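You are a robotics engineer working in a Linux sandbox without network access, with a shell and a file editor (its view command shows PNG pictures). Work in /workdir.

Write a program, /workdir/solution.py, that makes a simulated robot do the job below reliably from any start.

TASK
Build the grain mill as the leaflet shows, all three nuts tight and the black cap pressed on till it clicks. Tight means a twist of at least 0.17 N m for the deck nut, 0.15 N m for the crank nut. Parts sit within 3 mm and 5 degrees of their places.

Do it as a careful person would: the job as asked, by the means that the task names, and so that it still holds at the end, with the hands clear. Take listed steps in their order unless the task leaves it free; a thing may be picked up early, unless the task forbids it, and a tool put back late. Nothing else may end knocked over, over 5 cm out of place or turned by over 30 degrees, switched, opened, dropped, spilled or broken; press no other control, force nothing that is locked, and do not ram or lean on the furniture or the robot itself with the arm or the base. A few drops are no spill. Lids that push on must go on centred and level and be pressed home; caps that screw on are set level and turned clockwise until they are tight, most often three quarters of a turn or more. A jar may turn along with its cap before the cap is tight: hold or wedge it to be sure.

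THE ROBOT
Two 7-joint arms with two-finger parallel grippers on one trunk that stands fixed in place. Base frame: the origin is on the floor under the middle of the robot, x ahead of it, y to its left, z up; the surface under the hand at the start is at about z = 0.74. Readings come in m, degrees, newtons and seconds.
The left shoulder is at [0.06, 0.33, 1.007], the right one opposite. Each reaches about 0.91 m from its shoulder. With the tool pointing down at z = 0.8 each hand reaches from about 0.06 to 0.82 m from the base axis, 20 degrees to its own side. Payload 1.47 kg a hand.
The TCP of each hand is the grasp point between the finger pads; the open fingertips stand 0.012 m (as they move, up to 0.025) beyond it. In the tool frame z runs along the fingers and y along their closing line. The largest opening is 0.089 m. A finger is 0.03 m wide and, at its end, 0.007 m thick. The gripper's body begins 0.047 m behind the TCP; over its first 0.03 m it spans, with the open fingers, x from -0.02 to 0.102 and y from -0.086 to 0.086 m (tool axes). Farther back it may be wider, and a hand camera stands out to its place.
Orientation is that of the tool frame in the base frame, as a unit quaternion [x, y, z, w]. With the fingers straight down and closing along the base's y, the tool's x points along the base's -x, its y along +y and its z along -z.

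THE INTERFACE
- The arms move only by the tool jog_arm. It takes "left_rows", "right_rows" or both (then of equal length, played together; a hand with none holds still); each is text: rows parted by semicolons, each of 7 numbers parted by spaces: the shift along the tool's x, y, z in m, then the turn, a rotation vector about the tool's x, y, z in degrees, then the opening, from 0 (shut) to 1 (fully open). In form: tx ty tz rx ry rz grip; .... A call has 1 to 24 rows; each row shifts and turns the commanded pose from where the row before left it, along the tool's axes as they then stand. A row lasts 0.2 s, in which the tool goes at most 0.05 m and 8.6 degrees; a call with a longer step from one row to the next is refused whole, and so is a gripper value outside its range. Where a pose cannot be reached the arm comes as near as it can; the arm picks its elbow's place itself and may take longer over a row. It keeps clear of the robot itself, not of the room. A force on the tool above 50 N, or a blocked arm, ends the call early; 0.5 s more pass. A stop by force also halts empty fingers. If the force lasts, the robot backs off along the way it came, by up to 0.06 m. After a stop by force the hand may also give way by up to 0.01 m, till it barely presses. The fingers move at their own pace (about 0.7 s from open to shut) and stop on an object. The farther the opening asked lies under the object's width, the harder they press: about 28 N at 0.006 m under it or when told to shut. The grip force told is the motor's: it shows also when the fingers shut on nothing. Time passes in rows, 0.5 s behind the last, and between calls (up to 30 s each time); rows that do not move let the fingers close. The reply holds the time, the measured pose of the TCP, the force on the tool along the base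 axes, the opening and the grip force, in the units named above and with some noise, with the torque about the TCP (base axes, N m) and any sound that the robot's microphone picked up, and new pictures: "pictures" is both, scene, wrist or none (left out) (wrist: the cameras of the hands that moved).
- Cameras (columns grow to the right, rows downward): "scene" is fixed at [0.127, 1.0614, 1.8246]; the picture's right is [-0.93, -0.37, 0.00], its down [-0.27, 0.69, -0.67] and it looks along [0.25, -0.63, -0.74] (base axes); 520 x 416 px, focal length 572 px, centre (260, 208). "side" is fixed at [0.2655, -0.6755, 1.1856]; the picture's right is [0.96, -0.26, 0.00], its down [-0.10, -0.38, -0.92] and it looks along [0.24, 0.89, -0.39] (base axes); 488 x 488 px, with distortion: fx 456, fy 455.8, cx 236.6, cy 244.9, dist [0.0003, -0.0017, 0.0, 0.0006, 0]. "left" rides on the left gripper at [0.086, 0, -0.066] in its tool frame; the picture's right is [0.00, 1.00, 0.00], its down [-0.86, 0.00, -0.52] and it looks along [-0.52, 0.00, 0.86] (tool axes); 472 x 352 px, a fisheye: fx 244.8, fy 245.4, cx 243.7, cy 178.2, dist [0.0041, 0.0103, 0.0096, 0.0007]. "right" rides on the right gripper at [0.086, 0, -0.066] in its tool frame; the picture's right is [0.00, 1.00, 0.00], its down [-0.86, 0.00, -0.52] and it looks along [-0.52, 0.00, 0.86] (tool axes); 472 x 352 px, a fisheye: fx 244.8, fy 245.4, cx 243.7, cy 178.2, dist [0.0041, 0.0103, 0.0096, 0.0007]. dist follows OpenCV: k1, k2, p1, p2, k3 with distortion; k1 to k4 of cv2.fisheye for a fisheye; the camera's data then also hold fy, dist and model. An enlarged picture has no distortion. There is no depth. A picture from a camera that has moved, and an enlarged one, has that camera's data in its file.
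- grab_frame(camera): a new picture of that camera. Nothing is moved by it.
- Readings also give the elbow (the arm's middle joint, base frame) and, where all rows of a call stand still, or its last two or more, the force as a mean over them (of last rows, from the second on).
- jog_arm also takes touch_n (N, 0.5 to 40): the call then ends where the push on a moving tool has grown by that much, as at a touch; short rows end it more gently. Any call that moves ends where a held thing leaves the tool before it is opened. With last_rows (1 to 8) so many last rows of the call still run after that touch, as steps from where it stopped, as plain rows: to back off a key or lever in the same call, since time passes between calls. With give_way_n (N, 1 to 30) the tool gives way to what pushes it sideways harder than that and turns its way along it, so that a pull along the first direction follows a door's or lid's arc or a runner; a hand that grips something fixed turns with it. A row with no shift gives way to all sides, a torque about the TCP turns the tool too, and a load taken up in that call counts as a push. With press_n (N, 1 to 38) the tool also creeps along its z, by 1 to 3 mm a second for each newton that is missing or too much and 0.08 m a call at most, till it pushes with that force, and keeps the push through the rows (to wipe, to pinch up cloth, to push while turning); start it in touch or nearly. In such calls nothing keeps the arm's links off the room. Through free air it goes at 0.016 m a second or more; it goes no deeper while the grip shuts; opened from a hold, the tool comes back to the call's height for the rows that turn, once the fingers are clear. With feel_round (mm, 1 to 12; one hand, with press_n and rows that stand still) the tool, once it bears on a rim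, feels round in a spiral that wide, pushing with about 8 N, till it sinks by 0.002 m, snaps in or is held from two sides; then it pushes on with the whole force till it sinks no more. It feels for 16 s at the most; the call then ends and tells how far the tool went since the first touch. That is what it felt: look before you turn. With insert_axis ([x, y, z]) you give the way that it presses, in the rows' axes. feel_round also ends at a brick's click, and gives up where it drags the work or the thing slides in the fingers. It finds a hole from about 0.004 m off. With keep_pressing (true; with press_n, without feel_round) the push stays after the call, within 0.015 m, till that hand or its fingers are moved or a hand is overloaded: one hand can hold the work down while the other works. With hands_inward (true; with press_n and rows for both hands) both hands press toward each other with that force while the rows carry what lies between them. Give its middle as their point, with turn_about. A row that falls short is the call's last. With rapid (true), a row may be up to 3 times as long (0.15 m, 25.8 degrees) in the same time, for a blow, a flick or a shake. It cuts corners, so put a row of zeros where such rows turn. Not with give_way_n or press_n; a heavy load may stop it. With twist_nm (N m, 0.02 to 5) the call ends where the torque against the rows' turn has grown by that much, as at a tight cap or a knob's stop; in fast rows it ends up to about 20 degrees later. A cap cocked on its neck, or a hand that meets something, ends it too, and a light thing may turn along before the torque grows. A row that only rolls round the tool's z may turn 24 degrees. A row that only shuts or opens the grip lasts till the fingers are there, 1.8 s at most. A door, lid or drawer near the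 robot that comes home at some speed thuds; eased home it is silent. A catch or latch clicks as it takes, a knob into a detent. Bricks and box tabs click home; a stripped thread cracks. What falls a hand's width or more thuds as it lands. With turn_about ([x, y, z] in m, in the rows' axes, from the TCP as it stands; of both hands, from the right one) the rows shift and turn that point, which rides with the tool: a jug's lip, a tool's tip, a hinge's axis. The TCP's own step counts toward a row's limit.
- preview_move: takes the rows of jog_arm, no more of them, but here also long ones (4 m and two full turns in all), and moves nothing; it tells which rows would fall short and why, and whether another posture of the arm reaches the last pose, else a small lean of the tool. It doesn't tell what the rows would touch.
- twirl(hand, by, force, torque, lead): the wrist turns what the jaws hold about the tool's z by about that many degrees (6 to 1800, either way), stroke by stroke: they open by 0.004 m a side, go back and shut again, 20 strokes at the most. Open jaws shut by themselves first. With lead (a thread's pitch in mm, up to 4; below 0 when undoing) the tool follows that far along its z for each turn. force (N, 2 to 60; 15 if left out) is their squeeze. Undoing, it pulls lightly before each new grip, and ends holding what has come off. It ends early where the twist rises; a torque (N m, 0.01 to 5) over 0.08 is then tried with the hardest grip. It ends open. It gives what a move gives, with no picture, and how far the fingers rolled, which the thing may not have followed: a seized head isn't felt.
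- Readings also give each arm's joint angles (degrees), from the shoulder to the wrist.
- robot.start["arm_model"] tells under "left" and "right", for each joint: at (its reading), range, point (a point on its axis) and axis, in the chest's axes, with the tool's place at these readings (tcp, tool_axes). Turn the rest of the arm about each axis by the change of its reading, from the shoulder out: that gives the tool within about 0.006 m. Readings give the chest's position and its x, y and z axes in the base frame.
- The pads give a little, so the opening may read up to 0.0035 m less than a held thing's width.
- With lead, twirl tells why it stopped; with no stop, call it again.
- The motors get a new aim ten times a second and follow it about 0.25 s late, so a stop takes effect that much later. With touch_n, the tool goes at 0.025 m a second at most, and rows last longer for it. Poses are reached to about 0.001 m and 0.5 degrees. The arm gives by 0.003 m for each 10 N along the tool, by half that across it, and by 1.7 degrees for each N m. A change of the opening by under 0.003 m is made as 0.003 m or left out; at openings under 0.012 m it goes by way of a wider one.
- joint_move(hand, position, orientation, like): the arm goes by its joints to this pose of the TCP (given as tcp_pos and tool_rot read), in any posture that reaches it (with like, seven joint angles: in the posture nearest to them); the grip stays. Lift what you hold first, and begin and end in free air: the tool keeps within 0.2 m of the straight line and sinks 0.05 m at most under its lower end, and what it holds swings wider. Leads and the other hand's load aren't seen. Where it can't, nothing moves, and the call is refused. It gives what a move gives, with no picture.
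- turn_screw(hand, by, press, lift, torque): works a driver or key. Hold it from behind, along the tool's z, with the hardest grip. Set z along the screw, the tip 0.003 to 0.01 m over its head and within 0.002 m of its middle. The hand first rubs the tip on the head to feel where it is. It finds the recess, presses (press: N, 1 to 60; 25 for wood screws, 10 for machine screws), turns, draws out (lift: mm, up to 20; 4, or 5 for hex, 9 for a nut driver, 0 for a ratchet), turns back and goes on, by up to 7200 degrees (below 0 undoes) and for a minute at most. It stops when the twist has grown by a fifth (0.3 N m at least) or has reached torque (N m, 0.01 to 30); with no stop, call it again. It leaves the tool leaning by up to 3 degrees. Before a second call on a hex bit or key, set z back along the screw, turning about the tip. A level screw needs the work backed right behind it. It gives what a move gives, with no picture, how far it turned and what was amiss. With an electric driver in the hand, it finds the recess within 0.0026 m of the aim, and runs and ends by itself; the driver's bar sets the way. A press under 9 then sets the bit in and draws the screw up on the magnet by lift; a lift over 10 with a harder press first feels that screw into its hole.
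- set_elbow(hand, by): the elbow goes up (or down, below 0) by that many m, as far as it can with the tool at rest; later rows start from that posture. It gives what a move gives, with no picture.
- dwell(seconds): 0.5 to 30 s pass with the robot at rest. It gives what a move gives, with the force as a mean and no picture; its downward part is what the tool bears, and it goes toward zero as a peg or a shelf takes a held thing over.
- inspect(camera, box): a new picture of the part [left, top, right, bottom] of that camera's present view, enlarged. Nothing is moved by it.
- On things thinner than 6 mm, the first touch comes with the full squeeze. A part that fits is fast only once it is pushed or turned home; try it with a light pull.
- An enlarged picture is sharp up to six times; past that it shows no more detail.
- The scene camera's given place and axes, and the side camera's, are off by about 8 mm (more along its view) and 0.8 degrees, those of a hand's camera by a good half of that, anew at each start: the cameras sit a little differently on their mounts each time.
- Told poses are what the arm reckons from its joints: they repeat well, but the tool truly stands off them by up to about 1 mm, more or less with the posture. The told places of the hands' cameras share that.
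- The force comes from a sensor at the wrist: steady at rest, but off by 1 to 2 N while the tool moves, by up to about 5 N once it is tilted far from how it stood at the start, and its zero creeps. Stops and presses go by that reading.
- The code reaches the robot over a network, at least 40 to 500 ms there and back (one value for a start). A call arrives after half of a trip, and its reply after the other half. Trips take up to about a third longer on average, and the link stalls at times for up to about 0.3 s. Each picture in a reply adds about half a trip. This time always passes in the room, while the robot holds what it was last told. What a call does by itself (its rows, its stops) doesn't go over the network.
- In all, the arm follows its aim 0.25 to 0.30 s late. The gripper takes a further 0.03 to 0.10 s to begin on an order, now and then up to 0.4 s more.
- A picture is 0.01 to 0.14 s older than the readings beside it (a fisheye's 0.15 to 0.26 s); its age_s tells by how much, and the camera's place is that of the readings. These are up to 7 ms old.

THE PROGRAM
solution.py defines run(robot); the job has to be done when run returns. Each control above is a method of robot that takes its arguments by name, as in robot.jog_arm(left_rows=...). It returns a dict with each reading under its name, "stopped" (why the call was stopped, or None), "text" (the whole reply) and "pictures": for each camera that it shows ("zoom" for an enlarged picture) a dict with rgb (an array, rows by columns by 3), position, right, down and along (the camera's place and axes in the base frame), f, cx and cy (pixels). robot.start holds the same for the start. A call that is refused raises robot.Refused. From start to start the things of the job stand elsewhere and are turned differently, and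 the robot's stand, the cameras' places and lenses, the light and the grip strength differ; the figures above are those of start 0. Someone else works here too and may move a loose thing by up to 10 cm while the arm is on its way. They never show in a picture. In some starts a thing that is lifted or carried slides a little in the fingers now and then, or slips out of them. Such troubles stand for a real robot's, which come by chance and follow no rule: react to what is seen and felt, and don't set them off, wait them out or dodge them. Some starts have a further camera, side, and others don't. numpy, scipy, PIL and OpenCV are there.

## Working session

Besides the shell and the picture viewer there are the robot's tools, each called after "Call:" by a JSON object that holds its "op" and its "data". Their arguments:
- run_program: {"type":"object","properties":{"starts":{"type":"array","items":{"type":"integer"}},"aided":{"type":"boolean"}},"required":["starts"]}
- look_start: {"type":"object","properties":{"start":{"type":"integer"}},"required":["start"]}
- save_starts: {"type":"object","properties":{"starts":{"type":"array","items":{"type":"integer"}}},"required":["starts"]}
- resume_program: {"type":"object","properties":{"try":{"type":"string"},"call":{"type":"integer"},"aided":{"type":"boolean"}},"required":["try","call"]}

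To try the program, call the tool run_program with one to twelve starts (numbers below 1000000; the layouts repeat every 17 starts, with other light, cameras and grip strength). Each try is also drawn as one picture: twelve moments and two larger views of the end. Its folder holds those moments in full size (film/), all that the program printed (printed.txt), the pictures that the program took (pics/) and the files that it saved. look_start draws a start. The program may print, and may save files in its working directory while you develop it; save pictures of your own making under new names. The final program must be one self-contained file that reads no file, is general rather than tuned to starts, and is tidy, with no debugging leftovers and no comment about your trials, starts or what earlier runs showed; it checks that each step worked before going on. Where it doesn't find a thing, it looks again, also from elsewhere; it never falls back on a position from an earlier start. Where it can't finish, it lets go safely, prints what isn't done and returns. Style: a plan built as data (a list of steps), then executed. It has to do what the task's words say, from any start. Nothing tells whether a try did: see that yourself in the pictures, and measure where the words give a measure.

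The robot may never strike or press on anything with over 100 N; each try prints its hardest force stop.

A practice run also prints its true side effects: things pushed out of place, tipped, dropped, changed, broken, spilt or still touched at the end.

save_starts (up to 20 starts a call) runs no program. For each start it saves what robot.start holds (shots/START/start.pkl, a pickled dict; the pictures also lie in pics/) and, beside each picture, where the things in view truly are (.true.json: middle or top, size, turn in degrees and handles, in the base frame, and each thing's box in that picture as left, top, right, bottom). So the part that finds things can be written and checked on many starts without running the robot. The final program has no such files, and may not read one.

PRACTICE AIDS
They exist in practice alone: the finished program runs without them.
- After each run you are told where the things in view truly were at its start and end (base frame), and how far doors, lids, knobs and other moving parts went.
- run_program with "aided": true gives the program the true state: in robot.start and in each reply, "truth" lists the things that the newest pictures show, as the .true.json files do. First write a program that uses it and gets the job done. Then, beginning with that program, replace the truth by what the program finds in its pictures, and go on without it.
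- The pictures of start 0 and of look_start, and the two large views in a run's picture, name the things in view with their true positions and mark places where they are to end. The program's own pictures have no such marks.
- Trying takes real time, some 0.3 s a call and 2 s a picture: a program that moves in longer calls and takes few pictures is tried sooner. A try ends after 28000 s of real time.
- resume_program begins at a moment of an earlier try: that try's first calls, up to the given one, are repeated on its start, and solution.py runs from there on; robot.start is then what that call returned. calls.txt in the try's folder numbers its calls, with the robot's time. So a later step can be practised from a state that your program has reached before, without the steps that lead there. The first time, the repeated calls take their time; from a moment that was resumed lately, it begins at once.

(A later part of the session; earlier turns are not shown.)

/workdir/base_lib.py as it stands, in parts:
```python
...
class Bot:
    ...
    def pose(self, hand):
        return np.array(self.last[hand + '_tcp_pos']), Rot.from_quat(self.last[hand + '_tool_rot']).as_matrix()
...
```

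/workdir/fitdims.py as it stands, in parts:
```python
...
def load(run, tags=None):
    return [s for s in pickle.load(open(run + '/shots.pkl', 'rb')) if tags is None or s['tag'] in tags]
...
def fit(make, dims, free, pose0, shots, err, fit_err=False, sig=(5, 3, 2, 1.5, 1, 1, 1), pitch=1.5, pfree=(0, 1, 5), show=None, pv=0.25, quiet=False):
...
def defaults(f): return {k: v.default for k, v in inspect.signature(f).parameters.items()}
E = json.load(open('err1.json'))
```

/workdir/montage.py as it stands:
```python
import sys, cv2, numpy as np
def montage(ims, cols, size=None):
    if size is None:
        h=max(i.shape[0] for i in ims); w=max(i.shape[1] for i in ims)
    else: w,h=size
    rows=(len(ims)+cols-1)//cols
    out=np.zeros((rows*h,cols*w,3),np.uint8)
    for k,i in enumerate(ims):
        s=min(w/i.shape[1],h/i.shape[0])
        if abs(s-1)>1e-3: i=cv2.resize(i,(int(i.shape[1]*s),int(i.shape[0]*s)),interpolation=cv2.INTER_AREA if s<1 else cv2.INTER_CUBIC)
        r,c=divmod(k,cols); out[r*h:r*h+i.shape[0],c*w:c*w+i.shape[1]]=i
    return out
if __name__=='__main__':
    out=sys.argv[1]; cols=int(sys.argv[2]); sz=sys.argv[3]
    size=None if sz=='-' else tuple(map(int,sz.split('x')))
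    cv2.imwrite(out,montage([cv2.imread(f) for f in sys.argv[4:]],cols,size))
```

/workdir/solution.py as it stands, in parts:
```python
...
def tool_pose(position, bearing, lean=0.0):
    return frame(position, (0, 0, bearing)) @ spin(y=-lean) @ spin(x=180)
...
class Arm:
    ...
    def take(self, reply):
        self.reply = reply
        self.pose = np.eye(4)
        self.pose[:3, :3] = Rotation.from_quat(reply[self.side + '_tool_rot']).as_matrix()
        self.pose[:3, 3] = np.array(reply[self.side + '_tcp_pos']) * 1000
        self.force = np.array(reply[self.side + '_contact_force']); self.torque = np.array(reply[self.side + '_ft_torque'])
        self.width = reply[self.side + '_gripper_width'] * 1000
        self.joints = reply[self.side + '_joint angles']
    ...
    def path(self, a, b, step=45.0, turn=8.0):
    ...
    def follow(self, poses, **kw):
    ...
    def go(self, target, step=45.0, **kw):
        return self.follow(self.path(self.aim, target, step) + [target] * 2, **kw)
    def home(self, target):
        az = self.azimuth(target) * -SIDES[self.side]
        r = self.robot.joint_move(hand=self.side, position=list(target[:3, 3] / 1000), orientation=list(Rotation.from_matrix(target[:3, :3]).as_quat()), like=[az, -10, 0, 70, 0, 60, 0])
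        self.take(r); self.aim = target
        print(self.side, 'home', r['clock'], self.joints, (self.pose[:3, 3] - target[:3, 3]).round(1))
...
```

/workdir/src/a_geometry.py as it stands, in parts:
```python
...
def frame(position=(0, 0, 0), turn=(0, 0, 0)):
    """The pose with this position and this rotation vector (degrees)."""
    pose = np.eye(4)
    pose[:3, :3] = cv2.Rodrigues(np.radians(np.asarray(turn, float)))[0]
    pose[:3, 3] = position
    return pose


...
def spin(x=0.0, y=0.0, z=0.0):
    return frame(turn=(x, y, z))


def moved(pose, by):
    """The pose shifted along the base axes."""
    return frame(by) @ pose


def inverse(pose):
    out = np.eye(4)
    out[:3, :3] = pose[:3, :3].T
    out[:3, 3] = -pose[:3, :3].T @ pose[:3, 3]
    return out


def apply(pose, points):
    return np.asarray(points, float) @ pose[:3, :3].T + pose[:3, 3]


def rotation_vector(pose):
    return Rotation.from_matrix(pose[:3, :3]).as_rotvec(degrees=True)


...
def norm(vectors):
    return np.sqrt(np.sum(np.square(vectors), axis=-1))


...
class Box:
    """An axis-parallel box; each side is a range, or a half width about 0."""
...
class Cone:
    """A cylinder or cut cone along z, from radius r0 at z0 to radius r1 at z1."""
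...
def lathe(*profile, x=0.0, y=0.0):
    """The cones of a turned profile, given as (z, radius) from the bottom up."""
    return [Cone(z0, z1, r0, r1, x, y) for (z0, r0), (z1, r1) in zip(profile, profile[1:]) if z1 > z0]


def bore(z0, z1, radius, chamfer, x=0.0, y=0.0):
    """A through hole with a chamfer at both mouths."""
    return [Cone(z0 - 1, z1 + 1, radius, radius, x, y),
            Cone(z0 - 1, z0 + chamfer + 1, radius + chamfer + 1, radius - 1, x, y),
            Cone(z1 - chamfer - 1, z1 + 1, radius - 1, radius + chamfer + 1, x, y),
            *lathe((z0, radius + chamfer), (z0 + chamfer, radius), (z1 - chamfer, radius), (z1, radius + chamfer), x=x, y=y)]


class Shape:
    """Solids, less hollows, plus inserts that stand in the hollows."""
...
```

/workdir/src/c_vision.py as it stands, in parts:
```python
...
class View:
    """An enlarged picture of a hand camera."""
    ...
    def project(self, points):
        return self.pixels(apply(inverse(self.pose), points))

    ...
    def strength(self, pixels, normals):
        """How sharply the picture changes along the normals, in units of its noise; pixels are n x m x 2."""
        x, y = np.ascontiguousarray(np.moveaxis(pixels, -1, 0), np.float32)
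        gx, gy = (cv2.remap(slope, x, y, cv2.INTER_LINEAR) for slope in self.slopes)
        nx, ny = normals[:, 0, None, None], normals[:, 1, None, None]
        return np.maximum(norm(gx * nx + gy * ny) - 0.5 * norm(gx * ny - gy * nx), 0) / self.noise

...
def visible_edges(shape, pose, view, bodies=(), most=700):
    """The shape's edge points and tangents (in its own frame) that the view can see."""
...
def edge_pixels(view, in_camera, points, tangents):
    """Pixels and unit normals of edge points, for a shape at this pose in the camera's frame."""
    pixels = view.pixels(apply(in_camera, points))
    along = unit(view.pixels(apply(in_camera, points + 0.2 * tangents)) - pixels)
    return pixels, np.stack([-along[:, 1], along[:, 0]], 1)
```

View /workdir/v/m.png

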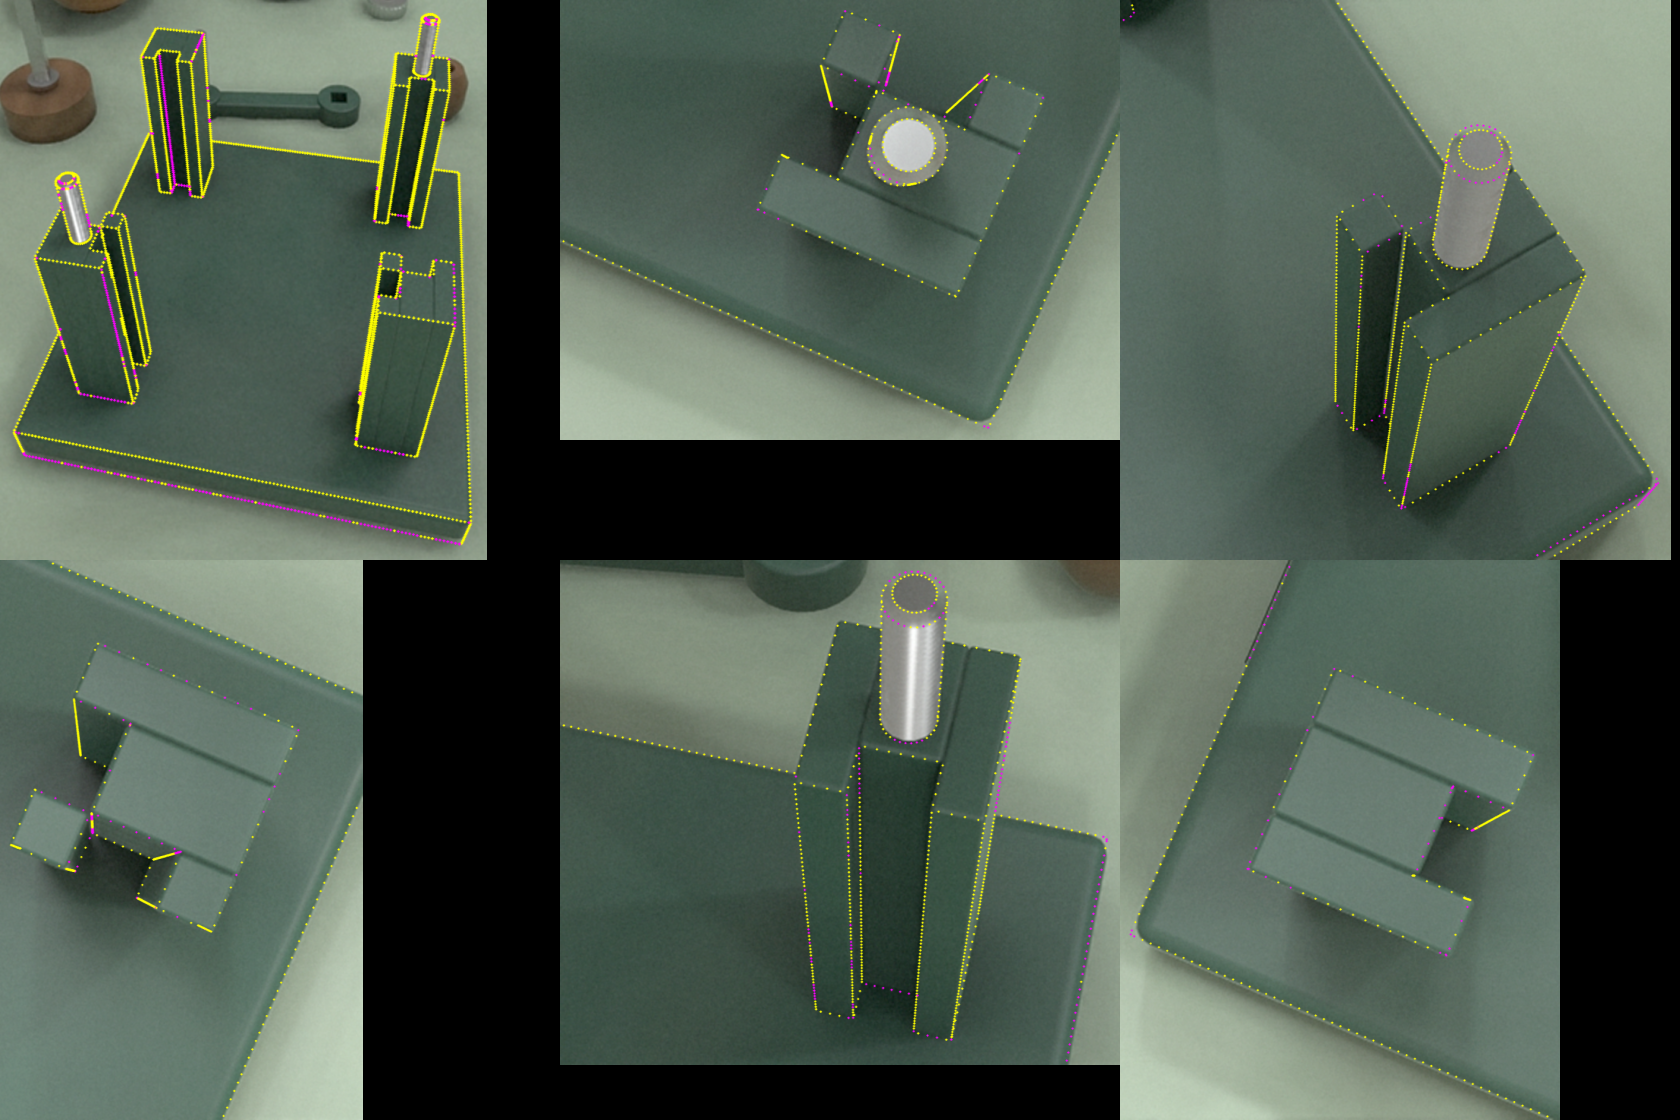

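```bash
cd /workdir && cat >> fitdims.py <<'EOF'
def coarse(make, dims, pose, shots, e, yaws=(0,), rng=8, pitch=1.5):
    shape = Shape(*make(**dims), pitch=pitch); best = None
    views = [View(s, frame(e[:3], e[3:])) for s in shots]
    for yw in yaws:
        p = np.array(pose, float); p[5] += yw; T = frame(p[:3], p[3:])
        g = np.stack(np.meshgrid(np.arange(-rng, rng + .1, .4), np.arange(-rng, rng + .1, .4)), -1).reshape(-1, 2); g = np.c_[g, np.zeros(len(g))]; sc = 0
        for v in views:
            pts, tan = visible_edges(shape, T, v, most=150)
            px, nr = edge_pixels(v, inverse(v.pose) @ T, pts, tan)
            s = v.strength(v.project(apply(T, pts)[:, None] + g[None]), nr); sc = sc + (s / (s + 10)).mean(0)
        k = np.argmax(sc)
        if best is None or sc[k] > best[0]: best = (sc[k], np.r_[p[:3] + g[k], p[3:]])
    return best[1]
EOF
cat > t1.py <<'EOF'
from fitdims import *
def ring(R=29, H=27, Rl=23.5, hl=17, r=20.5, c=1, hs=18, ri=16): return lathe((0, Rl), (hl, Rl), (hl, R), (H, R)), lathe((-1, ri+2), (hs-6, ri), (hs, ri), (hs, r), (H - c, r), (H, r + c), (H + 1, r + c + 1)), []
def cnut(R=13, H=10, r=3.2, c=0.8, k=0.9): return lathe((0, R), (H - k, R), (H, R - k)), bore(0, H, r, c), []
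def dnut(R=11.3, H=12, r=3.2, c=0.8, k=0.9): return lathe((0, R), (H - k, R), (H, R - k)), bore(0, H, r, c), []
def grip(R=12.3, H=30, Rt=8.5, k=8, r=3.4, c=0.8): return lathe((0, Rt), (k, R), (H - k, R), (H, Rt)), bore(0, H, r, c), []
def cap(R=8, H=14, Rt=5, k=3): return lathe((0, R), (H - k, R), (H, Rt)), [], []
def cone(R=17, H=21, Rt=11, s=4.3): return lathe((0, R), (H, Rt)), [Box(s, s, (-1, H + 1))], []
def sleeve(R=8.7, H=50, r=6.1, c=0.7): return [Cone(0, H, R)], bore(0, H, r, c), []
def crank(R=11, H=12, s=4.3, L=72, R2=9, H2=11.9, w=5.5, a0=2, a1=10, pr=3, pt=52, pc=0.8): return [Cone(0, H, R), Cone(0, H2, R2, R2, L), Box((6, L), w, (a0, a1))] + lathe((H2, pr), (pt - pc, pr), (pt, pr - pc), x=L), [Box(s, s, (-1, H + 1))], []
def hopper(R=47, H=44, k=7, Rb=20, hb=8, ri=44, w=4, bt=6, ho=13, hi=9.2, hh=9, rb=17):
    return lathe((0, Rb), (hb, Rb), (H - k, R), (H, R)), lathe((-1, rb), (hb, rb), (H - k, ri), (H + 1, ri)), [Box((hi + 1, ri + 1), w, (H - bt, H)), Box((-hi - 1, -ri - 1), w, (H - bt, H))]
def hub(H=44, ho=13, hi=9.2, hh=9, c=0.8): return [Cone(H - hh, H, ho)], bore(H - hh, H, hi, c), []
def spindle(z0=5, cr=8, c0=19, c1=22, s=4, sh=115, tr=3, tp=127, ch=0.8, SR=22, SH=18, pr=4): return [Cone(c0, c1, cr), Box(s, s, (c1, sh)), Cone(0, SH, SR), Cone(SH, c0, pr)] + lathe((sh, tr), (tp - ch, tr), (tp, tr - ch)), [], []
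def bridge(L=42.5, w=10, h=14, T=52, tw=7.5, t0=6, t1=13.9, R=11, H=20, r=4.3, c=1): return [Box((9, L), w, (0, h)), Box((-9, -L), w, (0, h)), Box((L, T), tw, (t0, t1)), Box((-L, -T), tw, (t0, t1)), Cone(0, H, R)], bore(2, H, r, c), []
def deck(P=60, H=12, R=24, S=48, r=3.5): return [Box(P, P, (0, H))], [Cone(-1, H + 1, R), Cone(-1, H + 1, r, r, S, S), Cone(-1, H + 1, r, r, -S, -S)], []
def drawer(w=37, f0=-41, f1=-33, H=72, bw=36, b1=56.5, bh=34, t=4, fl=4, tb=4): return [Box(w, (f0, f1), (0, H)), Box(bw, (f1, b1), (0, bh))], [Box(bw - t, (f1, b1 - tb), (fl, bh + 1))], []
def rack(P=43, t=4, z0=6, z1=80, S=36, nw=8, nz=46, rw=33, rl=50, rh=20):
    so = [Box(P, (k * S - t, k * S + t), (z0, z1)) for k in (-1, 0, 1)] + [Box(rw, rl, (0, rh))]
    return so, [Box(nw, (k * S - 5, k * S + 5), (nz, 90)) for k in (-1, 1)], []
def rest(L=55, S=34, w=5, H=12, c0=42, c1=52, ch=8): return [Box(L, (S - w, S + w), (0, H)), Box(L, (-S - w, -S + w), (0, H)), Box((c0, c1), S, (0, ch))], [], []
J = dict(ring=(620, -290, 0), cnut=(560, -245, 0), dnut=(689, 125, 0), grip=(529, -164, 0), cap=(430, -165, 0), cone=(365, -241, 157), sleeve=(548, 159, 0), crank=(583, -155, 4), hopper=(748, -255, 0), hub=(748, -255, 0), spindle=(737, -138, -73),
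  bridge=(407, 94, 137), deck=(394, 248, 2), drawer=(630, 237, -11), rack=(673, 364, -80), rest=(540, 400, 0))
YAW = dict(cone=range(0, 90, 5), hopper=range(0, 180, 5), spindle=range(0, 90, 8), deck=(0, 90), rest=range(0, 360, 6), drawer=(0,), crank=(-2, 0, 2))
out = []
for name in sys.argv[1:]:
    mk = globals()[name]; D = defaults(mk); shots = load('runs/005_start1', [{'rack': 'panels', 'hub': 'hopper'}.get(name, name)]); e = E[shots[0]['hand']]
    x, y, yw = J[name]; big = name in ('hopper', 'deck', 'drawer', 'rack', 'rest', 'bridge', 'crank'); pitch = 1.5 if big else 0.7
    p = coarse(mk, D, [x, y, 740, 0, 0, yw], shots, e, YAW.get(name, (0,)), 16 if name in ('cnut', 'cap', 'rest') else 5, pitch)
    print(name, end=' ')
    d, p, e, ims = fit(mk, D, list(D), p, shots, e, False, sig=(6, 6, 6, 5, 5, 4, 4, 3, 3, 3, 2, 2, 1.5, 1.5, 1, 1), show=1, pitch=pitch, pv=0.3, pfree=(0, 1, 5))
    out += ims
cv2.imwrite('v/m.png', montage(out, 6, (300, 300)))
EOF
time python3 t1.py ring cnut dnut grip cap cone sleeve crank
```

```text
ring {'R': 29.06, 'H': 27.44, 'Rl': 23.43, 'hl': 18.39, 'r': 20.99, 'c': 1.03, 'hs': 18.52, 'ri': 16.78} 
  pose [ 6.1820e+02 -2.9035e+02  7.4000e+02  0.0000e+00  0.0000e+00 -6.0000e-02] err  off [0.12 0.19 0.1 ] [(983, 0.59, 0.46), (1040, 0.64, 0.45), (1087, 0.65, 0.51)]
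cnut {'R': 12.45, 'H': 10.72, 'r': 3.36, 'c': -0.27, 'k': -1.01} 
  pose [ 5.5373e+02 -2.6102e+02  7.4000e+02  0.0000e+00  0.0000e+00 -3.0000e-02] err  off [0.16 0.19 0.03] [(235, 0.74, 0.28), (262, 0.64, 0.47), (231, 0.59, 0.65)]
dnut {'R': 10.93, 'H': 11.67, 'r': 3.39, 'c': 0.58, 'k': -0.23} 
  pose [ 6.8858e+02  1.2484e+02  7.4000e+02  0.0000e+00  0.0000e+00 -1.0000e-02] err  off [0.12 0.15 0.2 ] [(223, 0.6, 0.77), (209, 0.64, 0.54), (213, 0.67, 0.64)]
grip {'R': 12.52, 'H': 30.23, 'Rt': 9.03, 'k': 8.14, 'r': 3.78, 'c': 0.8} 
  pose [ 5.2729e+02 -1.6431e+02  7.4000e+02  0.0000e+00  0.0000e+00 -2.0000e-02] err  off [0.36 0.32 0.04] [(240, 0.72, 0.46), (327, 0.63, 0.56), (333, 0.6, 0.6)]
cap {'R': 7.96, 'H': 14.13, 'Rt': 5.0, 'k': 3.1} 
  pose [ 426.65 -182.68  740.      0.      0.     -0.  ] err  off [0.52 0.31 0.21] [(163, 0.23, 0.97), (174, 0.72, 0.42), (182, 0.7, 0.42)]
cone {'R': 17.52, 'H': 21.1, 'Rt': 11.07, 's': 4.47} 
  pose [ 362.64 -241.72  740.      0.      0.    158.24] err  off [0.07 0.15 0.09] [(380, 0.72, 0.47), (271, 0.7, 0.51), (280, 0.67, 0.53)]
sleeve {'R': 8.93, 'H': 50.04, 'r': 6.01, 'c': 0.72} 
  pose [547.77 158.56 740.     0.     0.    -0.  ] err  off [0.12 0.14 0.2 ] [(246, 0.71, 0.57), (365, 0.71, 0.59), (377, 0.71, 0.52)]
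crank {'R': 11.25, 'H': 12.13, 's': 4.49, 'L': 72.45, 'R2': 8.86, 'H2': 11.89, 'w': 5.86, 'a0': 1.33, 'a1': 9.79, 'pr': 3.47, 'pt': 51.49, 'pc': -0.04} 
  pose [ 580.71 -155.34  740.      0.      0.      4.04] err  off [0.1  0.14 0.07] [(356, 0.66, 0.66), (355, 0.62, 0.65), (353, 0.65, 0.42)]
real	0m6.307s
user	0m7.520s
sys	0m0.341s
```

View /workdir/v/m.png

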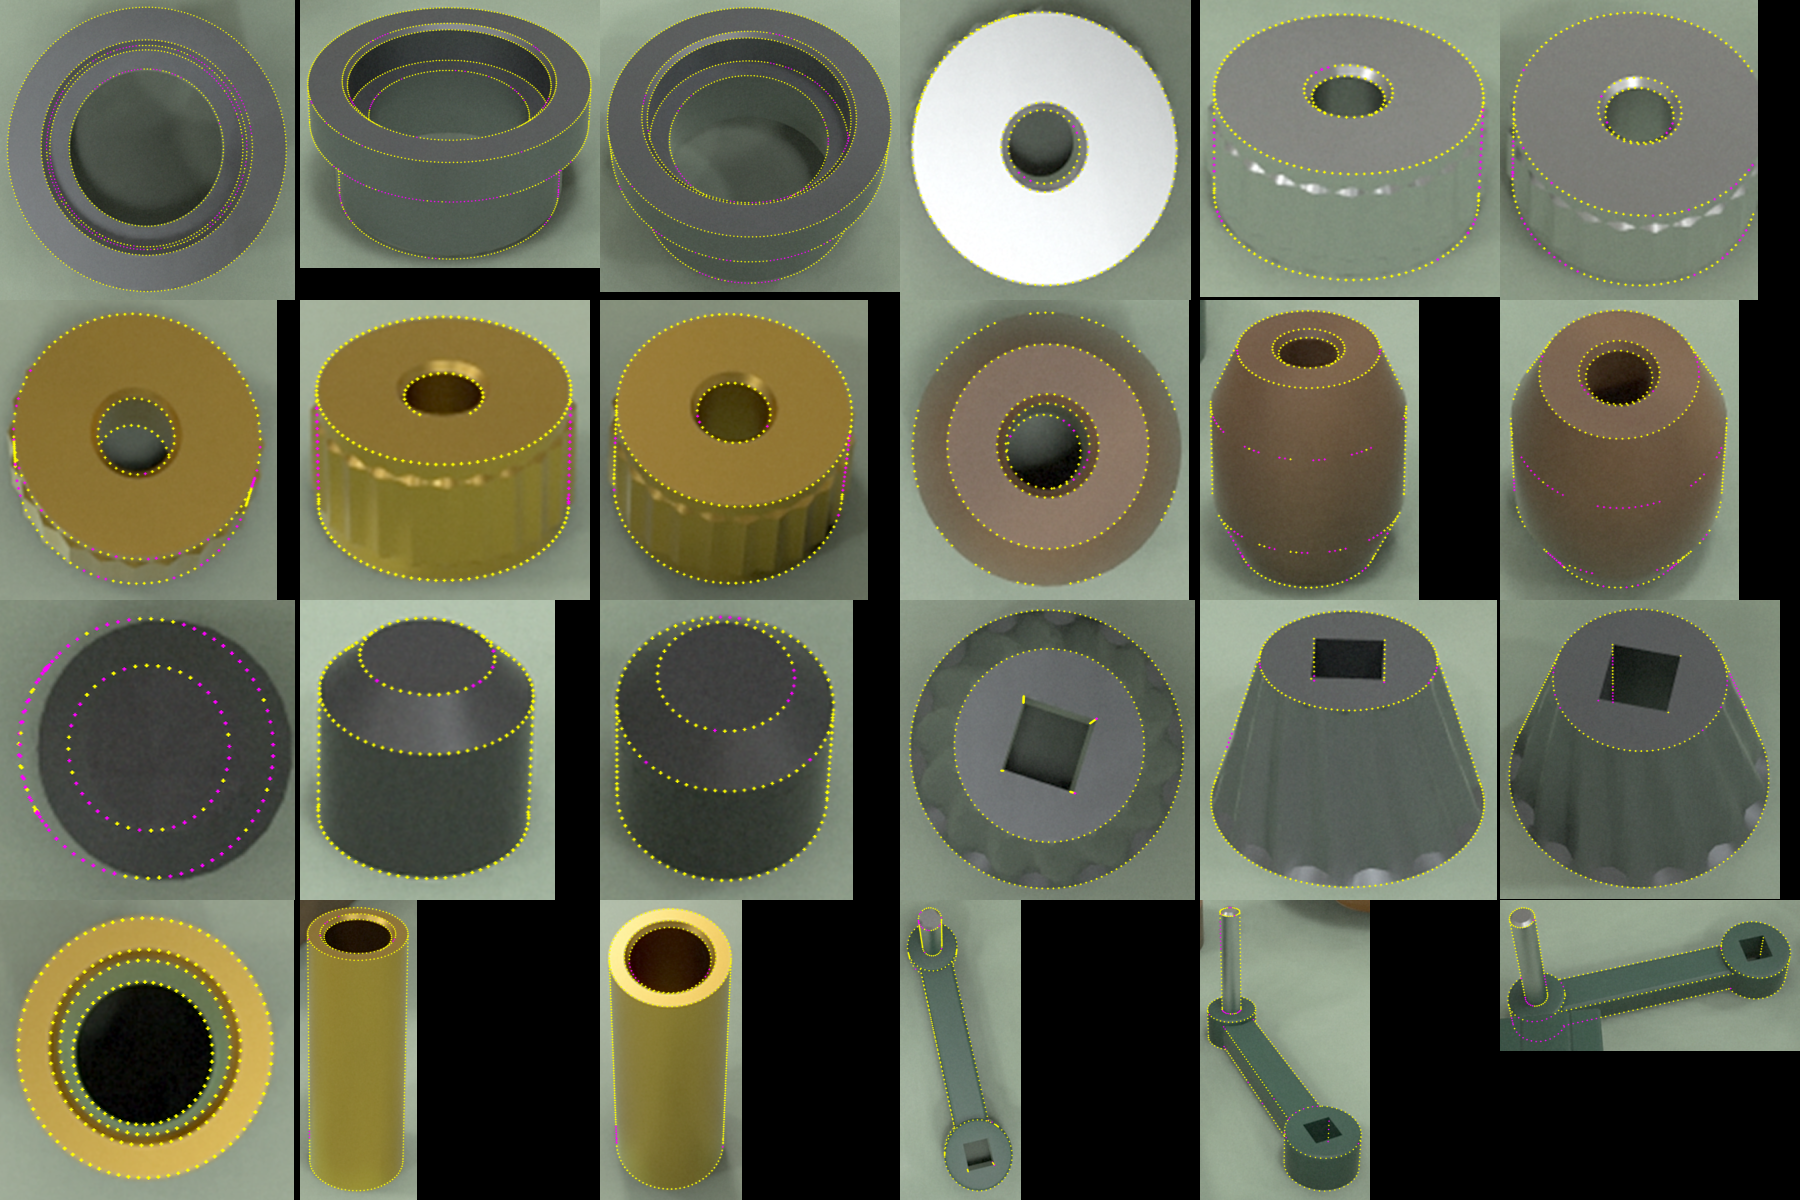

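```bash
cd /workdir && python3 - <<'EOF'
s=open('t1.py').read()
s=s.replace("[Cone(-1, H + 1, R), Cone(-1, H + 1, r, r, S, S), Cone(-1, H + 1, r, r, -S, -S)]","[Cone(0, H, R), Cone(0, H, r, r, S, S), Cone(0, H, r, r, -S, -S)]")
s=s.replace("(fl, bh + 1))]","(fl, bh))]").replace("(k * S - 5, k * S + 5), (nz, 90))","(k * S - t, k * S + t), (nz, z1))").replace("(H - k, ri), (H + 1, ri))","(H - k, ri), (H, ri))")
s=s.replace("hopper=(748, -255, 0), hub=(748, -255, 0), spindle=(737, -138, -73)","hopper=(746, -255, 0), hub=(746, -255, 0), spindle=(735, -138, -73)")
s=s.replace("montage(out, 6, (300, 300))","montage(out, 6, (310, 310))")
open('t1.py','w').write(s)
EOF
time python3 t1.py hopper hub spindle bridge deck drawer rack rest
```

```text
hopper {'R': 47.1, 'H': 44.38, 'k': 7.86, 'Rb': 19.51, 'hb': 7.4, 'ri': 43.56, 'w': 3.98, 'bt': 5.33, 'ho': 13.0, 'hi': 8.86, 'hh': 9.0, 'rb': 17.24} 
  pose [ 7.4633e+02 -2.5549e+02  7.4000e+02  0.0000e+00  0.0000e+00  1.0000e-02] err  off [0.16 0.19 0.08] [(782, 0.7, 0.44), (820, 0.65, 0.42), (785, 0.7, 0.4)]
hub {'H': 44.46, 'ho': 13.55, 'hi': 9.33, 'hh': 8.0, 'c': 1.07} 
  pose [ 7.4631e+02 -2.5555e+02  7.4000e+02  0.0000e+00  0.0000e+00  1.0000e-02] err  off [0.15 0.19 0.07] [(416, 0.62, 0.38), (415, 0.64, 0.4), (417, 0.62, 0.39)]
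spindle {'z0': 5.0, 'cr': 7.61, 'c0': 20.75, 'c1': 20.53, 's': 3.85, 'sh': 114.29, 'tr': 2.8, 'tp': 125.32, 'ch': -0.17, 'SR': 24.01, 'SH': 20.06, 'pr': 5.93} 
  pose [ 735.8  -138.46  740.      0.      0.    -71.17] err  off [0.19 0.27 0.3 ] [(945, 0.64, 0.55), (942, 0.63, 0.43), (949, 0.62, 0.58)]
bridge {'L': 43.3, 'w': 10.46, 'h': 11.32, 'T': 51.71, 'tw': 7.51, 't0': 3.82, 't1': 11.29, 'R': 10.96, 'H': 19.75, 'r': 4.25, 'c': 0.96} 
  pose [407.44  93.77 740.     0.     0.   136.53] err  off [0.07 0.22 0.24] [(336, 0.6, 0.73), (395, 0.61, 0.58), (407, 0.59, 0.67)]
deck {'P': 59.9, 'H': 11.87, 'R': 24.39, 'S': 47.96, 'r': 3.55} 
  pose [393.94 247.95 740.     0.     0.     2.33] err  off [0.17 0.13 0.15] [(612, 0.66, 0.42), (714, 0.72, 0.54), (641, 0.74, 0.37)]
drawer {'w': 36.35, 'f0': -40.77, 'f1': -33.37, 'H': 71.73, 'bw': 35.91, 'b1': 56.65, 'bh': 29.23, 't': 4.77, 'fl': 3.6, 'tb': 4.74} 
  pose [630.09 235.89 740.     0.     0.   -11.19] err  off [0.19 0.06 0.13] [(756, 0.71, 0.42), (739, 0.68, 0.49), (640, 0.71, 0.44)]
rack {'P': 42.62, 't': 3.84, 'z0': 5.92, 'z1': 79.68, 'S': 35.99, 'nw': 8.63, 'nz': 44.5, 'rw': 34.79, 'rl': 51.98, 'rh': 19.09} 
  pose [672.9  364.07 740.     0.     0.   -80.25] err  off [0.23 0.17 0.06] [(1042, 0.7, 0.58), (777, 0.71, 0.58), (1177, 0.67, 0.55)]
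rest {'L': 53.71, 'S': 34.49, 'w': 4.5, 'H': 9.86, 'c0': 42.73, 'c1': 55.8, 'ch': 11.02} 
  pose [546.36 417.57 740.     0.     0.   179.93] err  off [0.17 0.25 0.09] [(356, 0.28, 0.9), (448, 0.33, 0.7), (593, 0.25, 0.85)]
real	0m35.936s
user	0m39.961s
sys	0m3.496s
```

View /workdir/v/m.png

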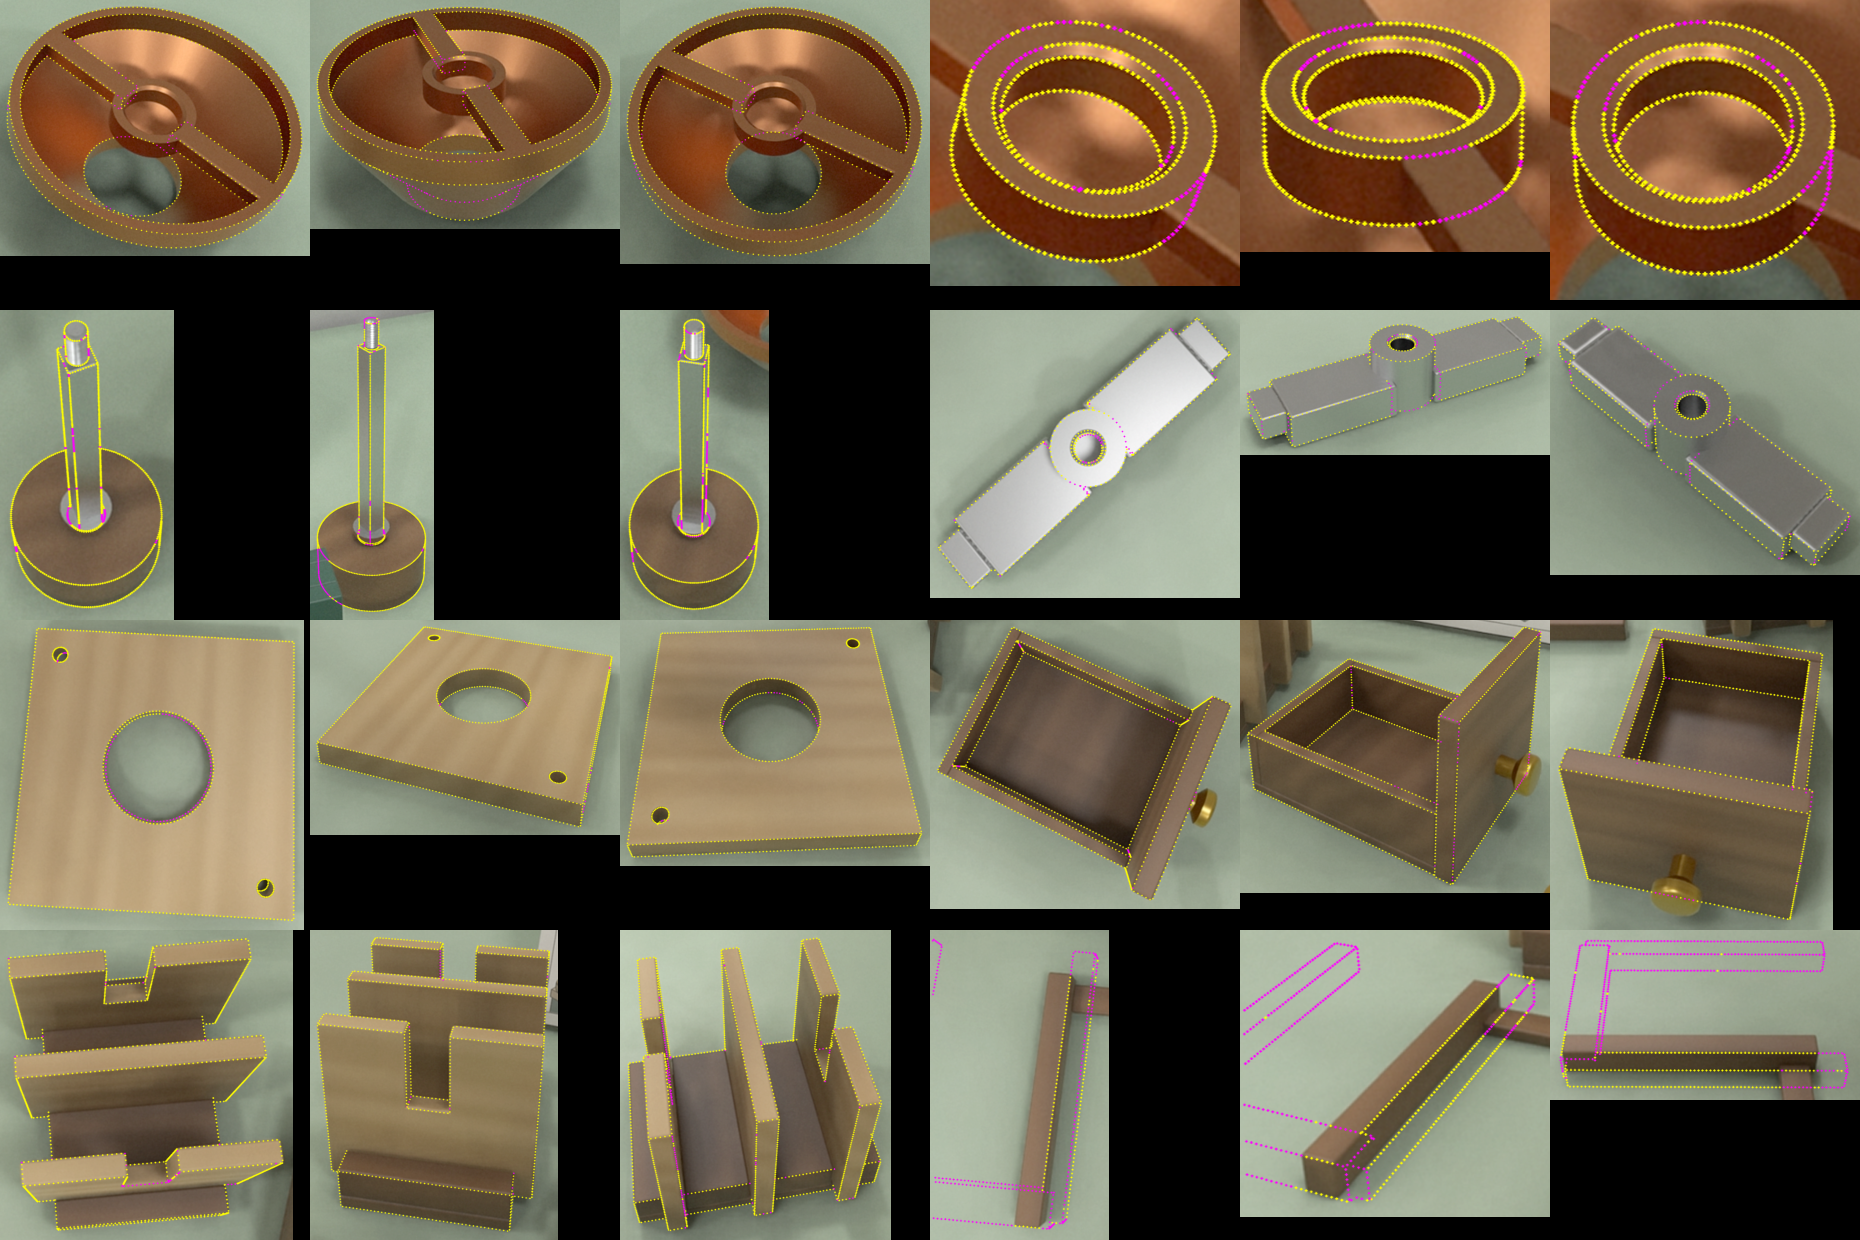

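```bash
cd /workdir && python3 - <<'EOF'
s=open('t1.py').read()
s=s.replace("def spindle(z0=5, cr=8, c0=19, c1=22, s=4, sh=115, tr=3, tp=127, ch=0.8, SR=22, SH=18, pr=4): return [Cone(c0, c1, cr), Box(s, s, (c1, sh)), Cone(0, SH, SR), Cone(SH, c0, pr)]","def spindle(cr=8, c0=21, c1=24, s=4, sh=115, tr=3, tp=127, ch=1, SR=24, SH=20): return [Cone(c0, c1, cr), Box(s, s, (c1, sh)), Cone(0, SH, SR)]")
s=s.replace("rest=(540, 400, 0)","rest=(540, 345, 0)").replace("rest=range(0, 360, 6)","rest=range(-12, 12, 2)").replace("def rest(L=55, S=34, w=5, H=12, c0=42, c1=52, ch=8)","def rest(L=55, S=34, w=5, H=12, c0=40, c1=50, ch=6)")
s=s.replace("def bridge(L=42.5, w=10, h=14, T=52, tw=7.5, t0=6, t1=13.9, R=11, H=20, r=4.3, c=1)","def bridge(L=43, w=11, h=12, T=52, tw=8, t0=4, t1=11.9, R=11, H=20, r=4.3, c=1)")
s=s.replace("Rb=20, hb=8","Rb=20.6, hb=9")
s=s.replace("montage(out, 6, (310, 310))","montage(out, 3, (600, 600))")
open('t1.py','w').write(s)
EOF
python3 t1.py hopper rest; python3 t1.py spindle bridge
```

```text
hopper {'R': 47.1, 'H': 44.39, 'k': 7.86, 'Rb': 19.46, 'hb': 7.41, 'ri': 43.55, 'w': 3.98, 'bt': 5.33, 'ho': 13.0, 'hi': 8.85, 'hh': 9.0, 'rb': 17.24} 
  pose [ 7.4632e+02 -2.5549e+02  7.4000e+02  0.0000e+00  0.0000e+00  1.0000e-02] err  off [0.16 0.19 0.08] [(782, 0.7, 0.44), (818, 0.65, 0.42), (785, 0.7, 0.4)]
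rest {'L': 53.14, 'S': 33.92, 'w': 4.78, 'H': 11.47, 'c0': 38.25, 'c1': 50.47, 'ch': 4.05} 
  pose [ 5.3696e+02  3.5746e+02  7.4000e+02  0.0000e+00  0.0000e+00 -3.0000e-02] err  off [0.1  0.12 0.15] [(577, 0.66, 0.63), (603, 0.67, 0.43), (576, 0.69, 0.34)]
spindle {'cr': 8.11, 'c0': 25.56, 'c1': 25.67, 's': 3.85, 'sh': 114.25, 'tr': 2.8, 'tp': 125.29, 'ch': -0.14, 'SR': 24.01, 'SH': 20.02} 
  pose [ 735.82 -138.46  740.      0.      0.     18.72] err  off [0.21 0.27 0.29] [(988, 0.68, 0.47), (993, 0.66, 0.39), (998, 0.65, 0.5)]
bridge {'L': 43.3, 'w': 10.46, 'h': 11.33, 'T': 51.71, 'tw': 7.51, 't0': 3.82, 't1': 11.29, 'R': 10.96, 'H': 19.75, 'r': 4.24, 'c': 0.96} 
  pose [407.44  93.77 740.     0.     0.   136.52] err  off [0.07 0.22 0.24] [(336, 0.6, 0.73), (395, 0.61, 0.58), (407, 0.59, 0.67)]
```

View /workdir/v/m.png

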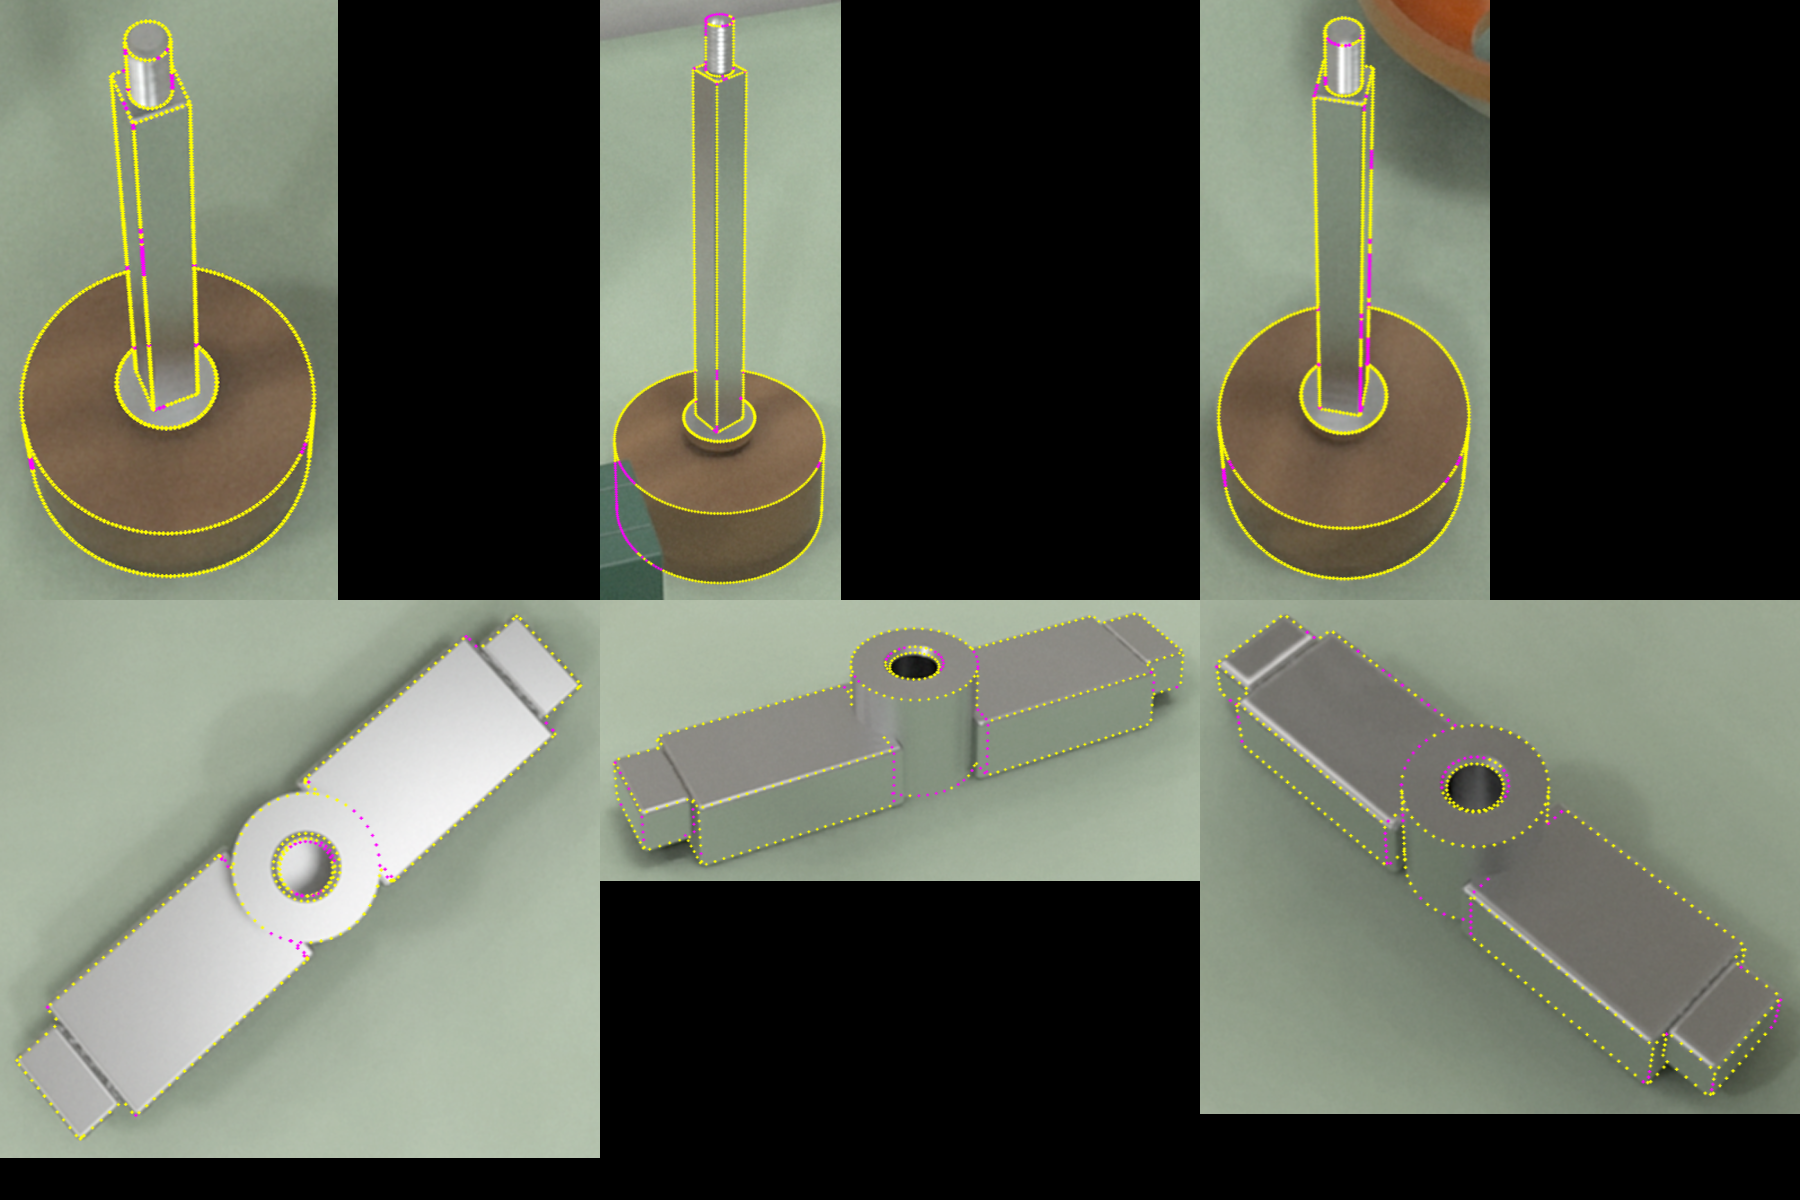

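```bash
cd /workdir
cat > exp1.py <<'EOF'
import builtins
LOG = open('log.txt', 'w')
def print(*a): builtins.print(*a, file=LOG, flush=True)
def run(robot):
    L, R = Arm(robot, 'left'), Arm(robot, 'right')
    L.home(tool_pose((480, 480, 1080), 20, 0))
    R.home(tool_pose((480, -330, 1080), 0, 0))
    A = R; A.opening = 10
    T = tool_pose((420, -100, 800), 60, 0)
    A.go(moved(T, (0, 0, 100))); A.go(T)
    def rep(tag, T):
        print(tag, (A.pose[:3, 3] - T[:3, 3]).round(2), rotation_vector(A.pose @ inverse(T)).round(2), A.force, A.reply['clock'])
    rep('at', T); print(A.joints)
    for d in (0.5, 1.0, 1.5, 2, 3, 5):
        for ax in (0, 1):
            v = np.eye(3)[ax] * d
            A.follow([moved(T, v)]); rep(f'{d} ax{ax} out', moved(T, v))
            A.follow([T]); rep('      back', T)
    for k in range(8):
        Q = moved(T, (0.2 * k, 0, 0))
        A.follow([moved(Q, (0, 0, 4)), Q]); rep(f'via up {0.2 * k:.1f}', Q)
    for k in range(6):
        Q = spin(z=0) @ T @ spin(z=0.2 * k)
        A.follow([moved(Q, (0, 0, 4)), Q]); rep(f'rot via up {0.2 * k:.1f}', Q)
    for k in range(3):
        Q = moved(T, (0, 0, -5 * (k + 1)))
        A.follow(A.path(A.aim, Q, 0.5)); rep('slow down', Q)
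    for step, tn in ((5, 3), (2, 3), (1, 3), (1, 1.5)):
        Q = moved(T, (0, 0, -28)); A.go(Q)
        r = A.follow(A.path(A.aim, moved(T, (0, 0, -45)), step), touch_n=tn); rep(f'touch {step} {tn}', T)
        if step == 5: print(r['text'])
        A.take(robot.dwell(seconds=0.5)); rep('  dwell', T)
        A.follow([A.aim]); rep('  zero row', T)
        Q = moved(A.aim, (0, 0, 5)); A.follow([Q]); rep('  up 5', Q)
    T = tool_pose((510, -32, 768), 90, 0)
    A.go(moved(T, (-40, 0, 100))); A.go(moved(T, (0, 0, 30))); A.go(T)
    for k in range(8):
        Q = moved(T, (2 * (k + 1), 0, 0)); A.follow([Q]); rep('push', Q)
        if norm(A.force) > 20: break
    A.go(T); A.go(moved(T, (0, 0, 150)))
EOF
cat src/a_geometry.py src/c_vision.py src/e_arm_v0.py exp1.py > solution.py
```

```text
(no output)
```

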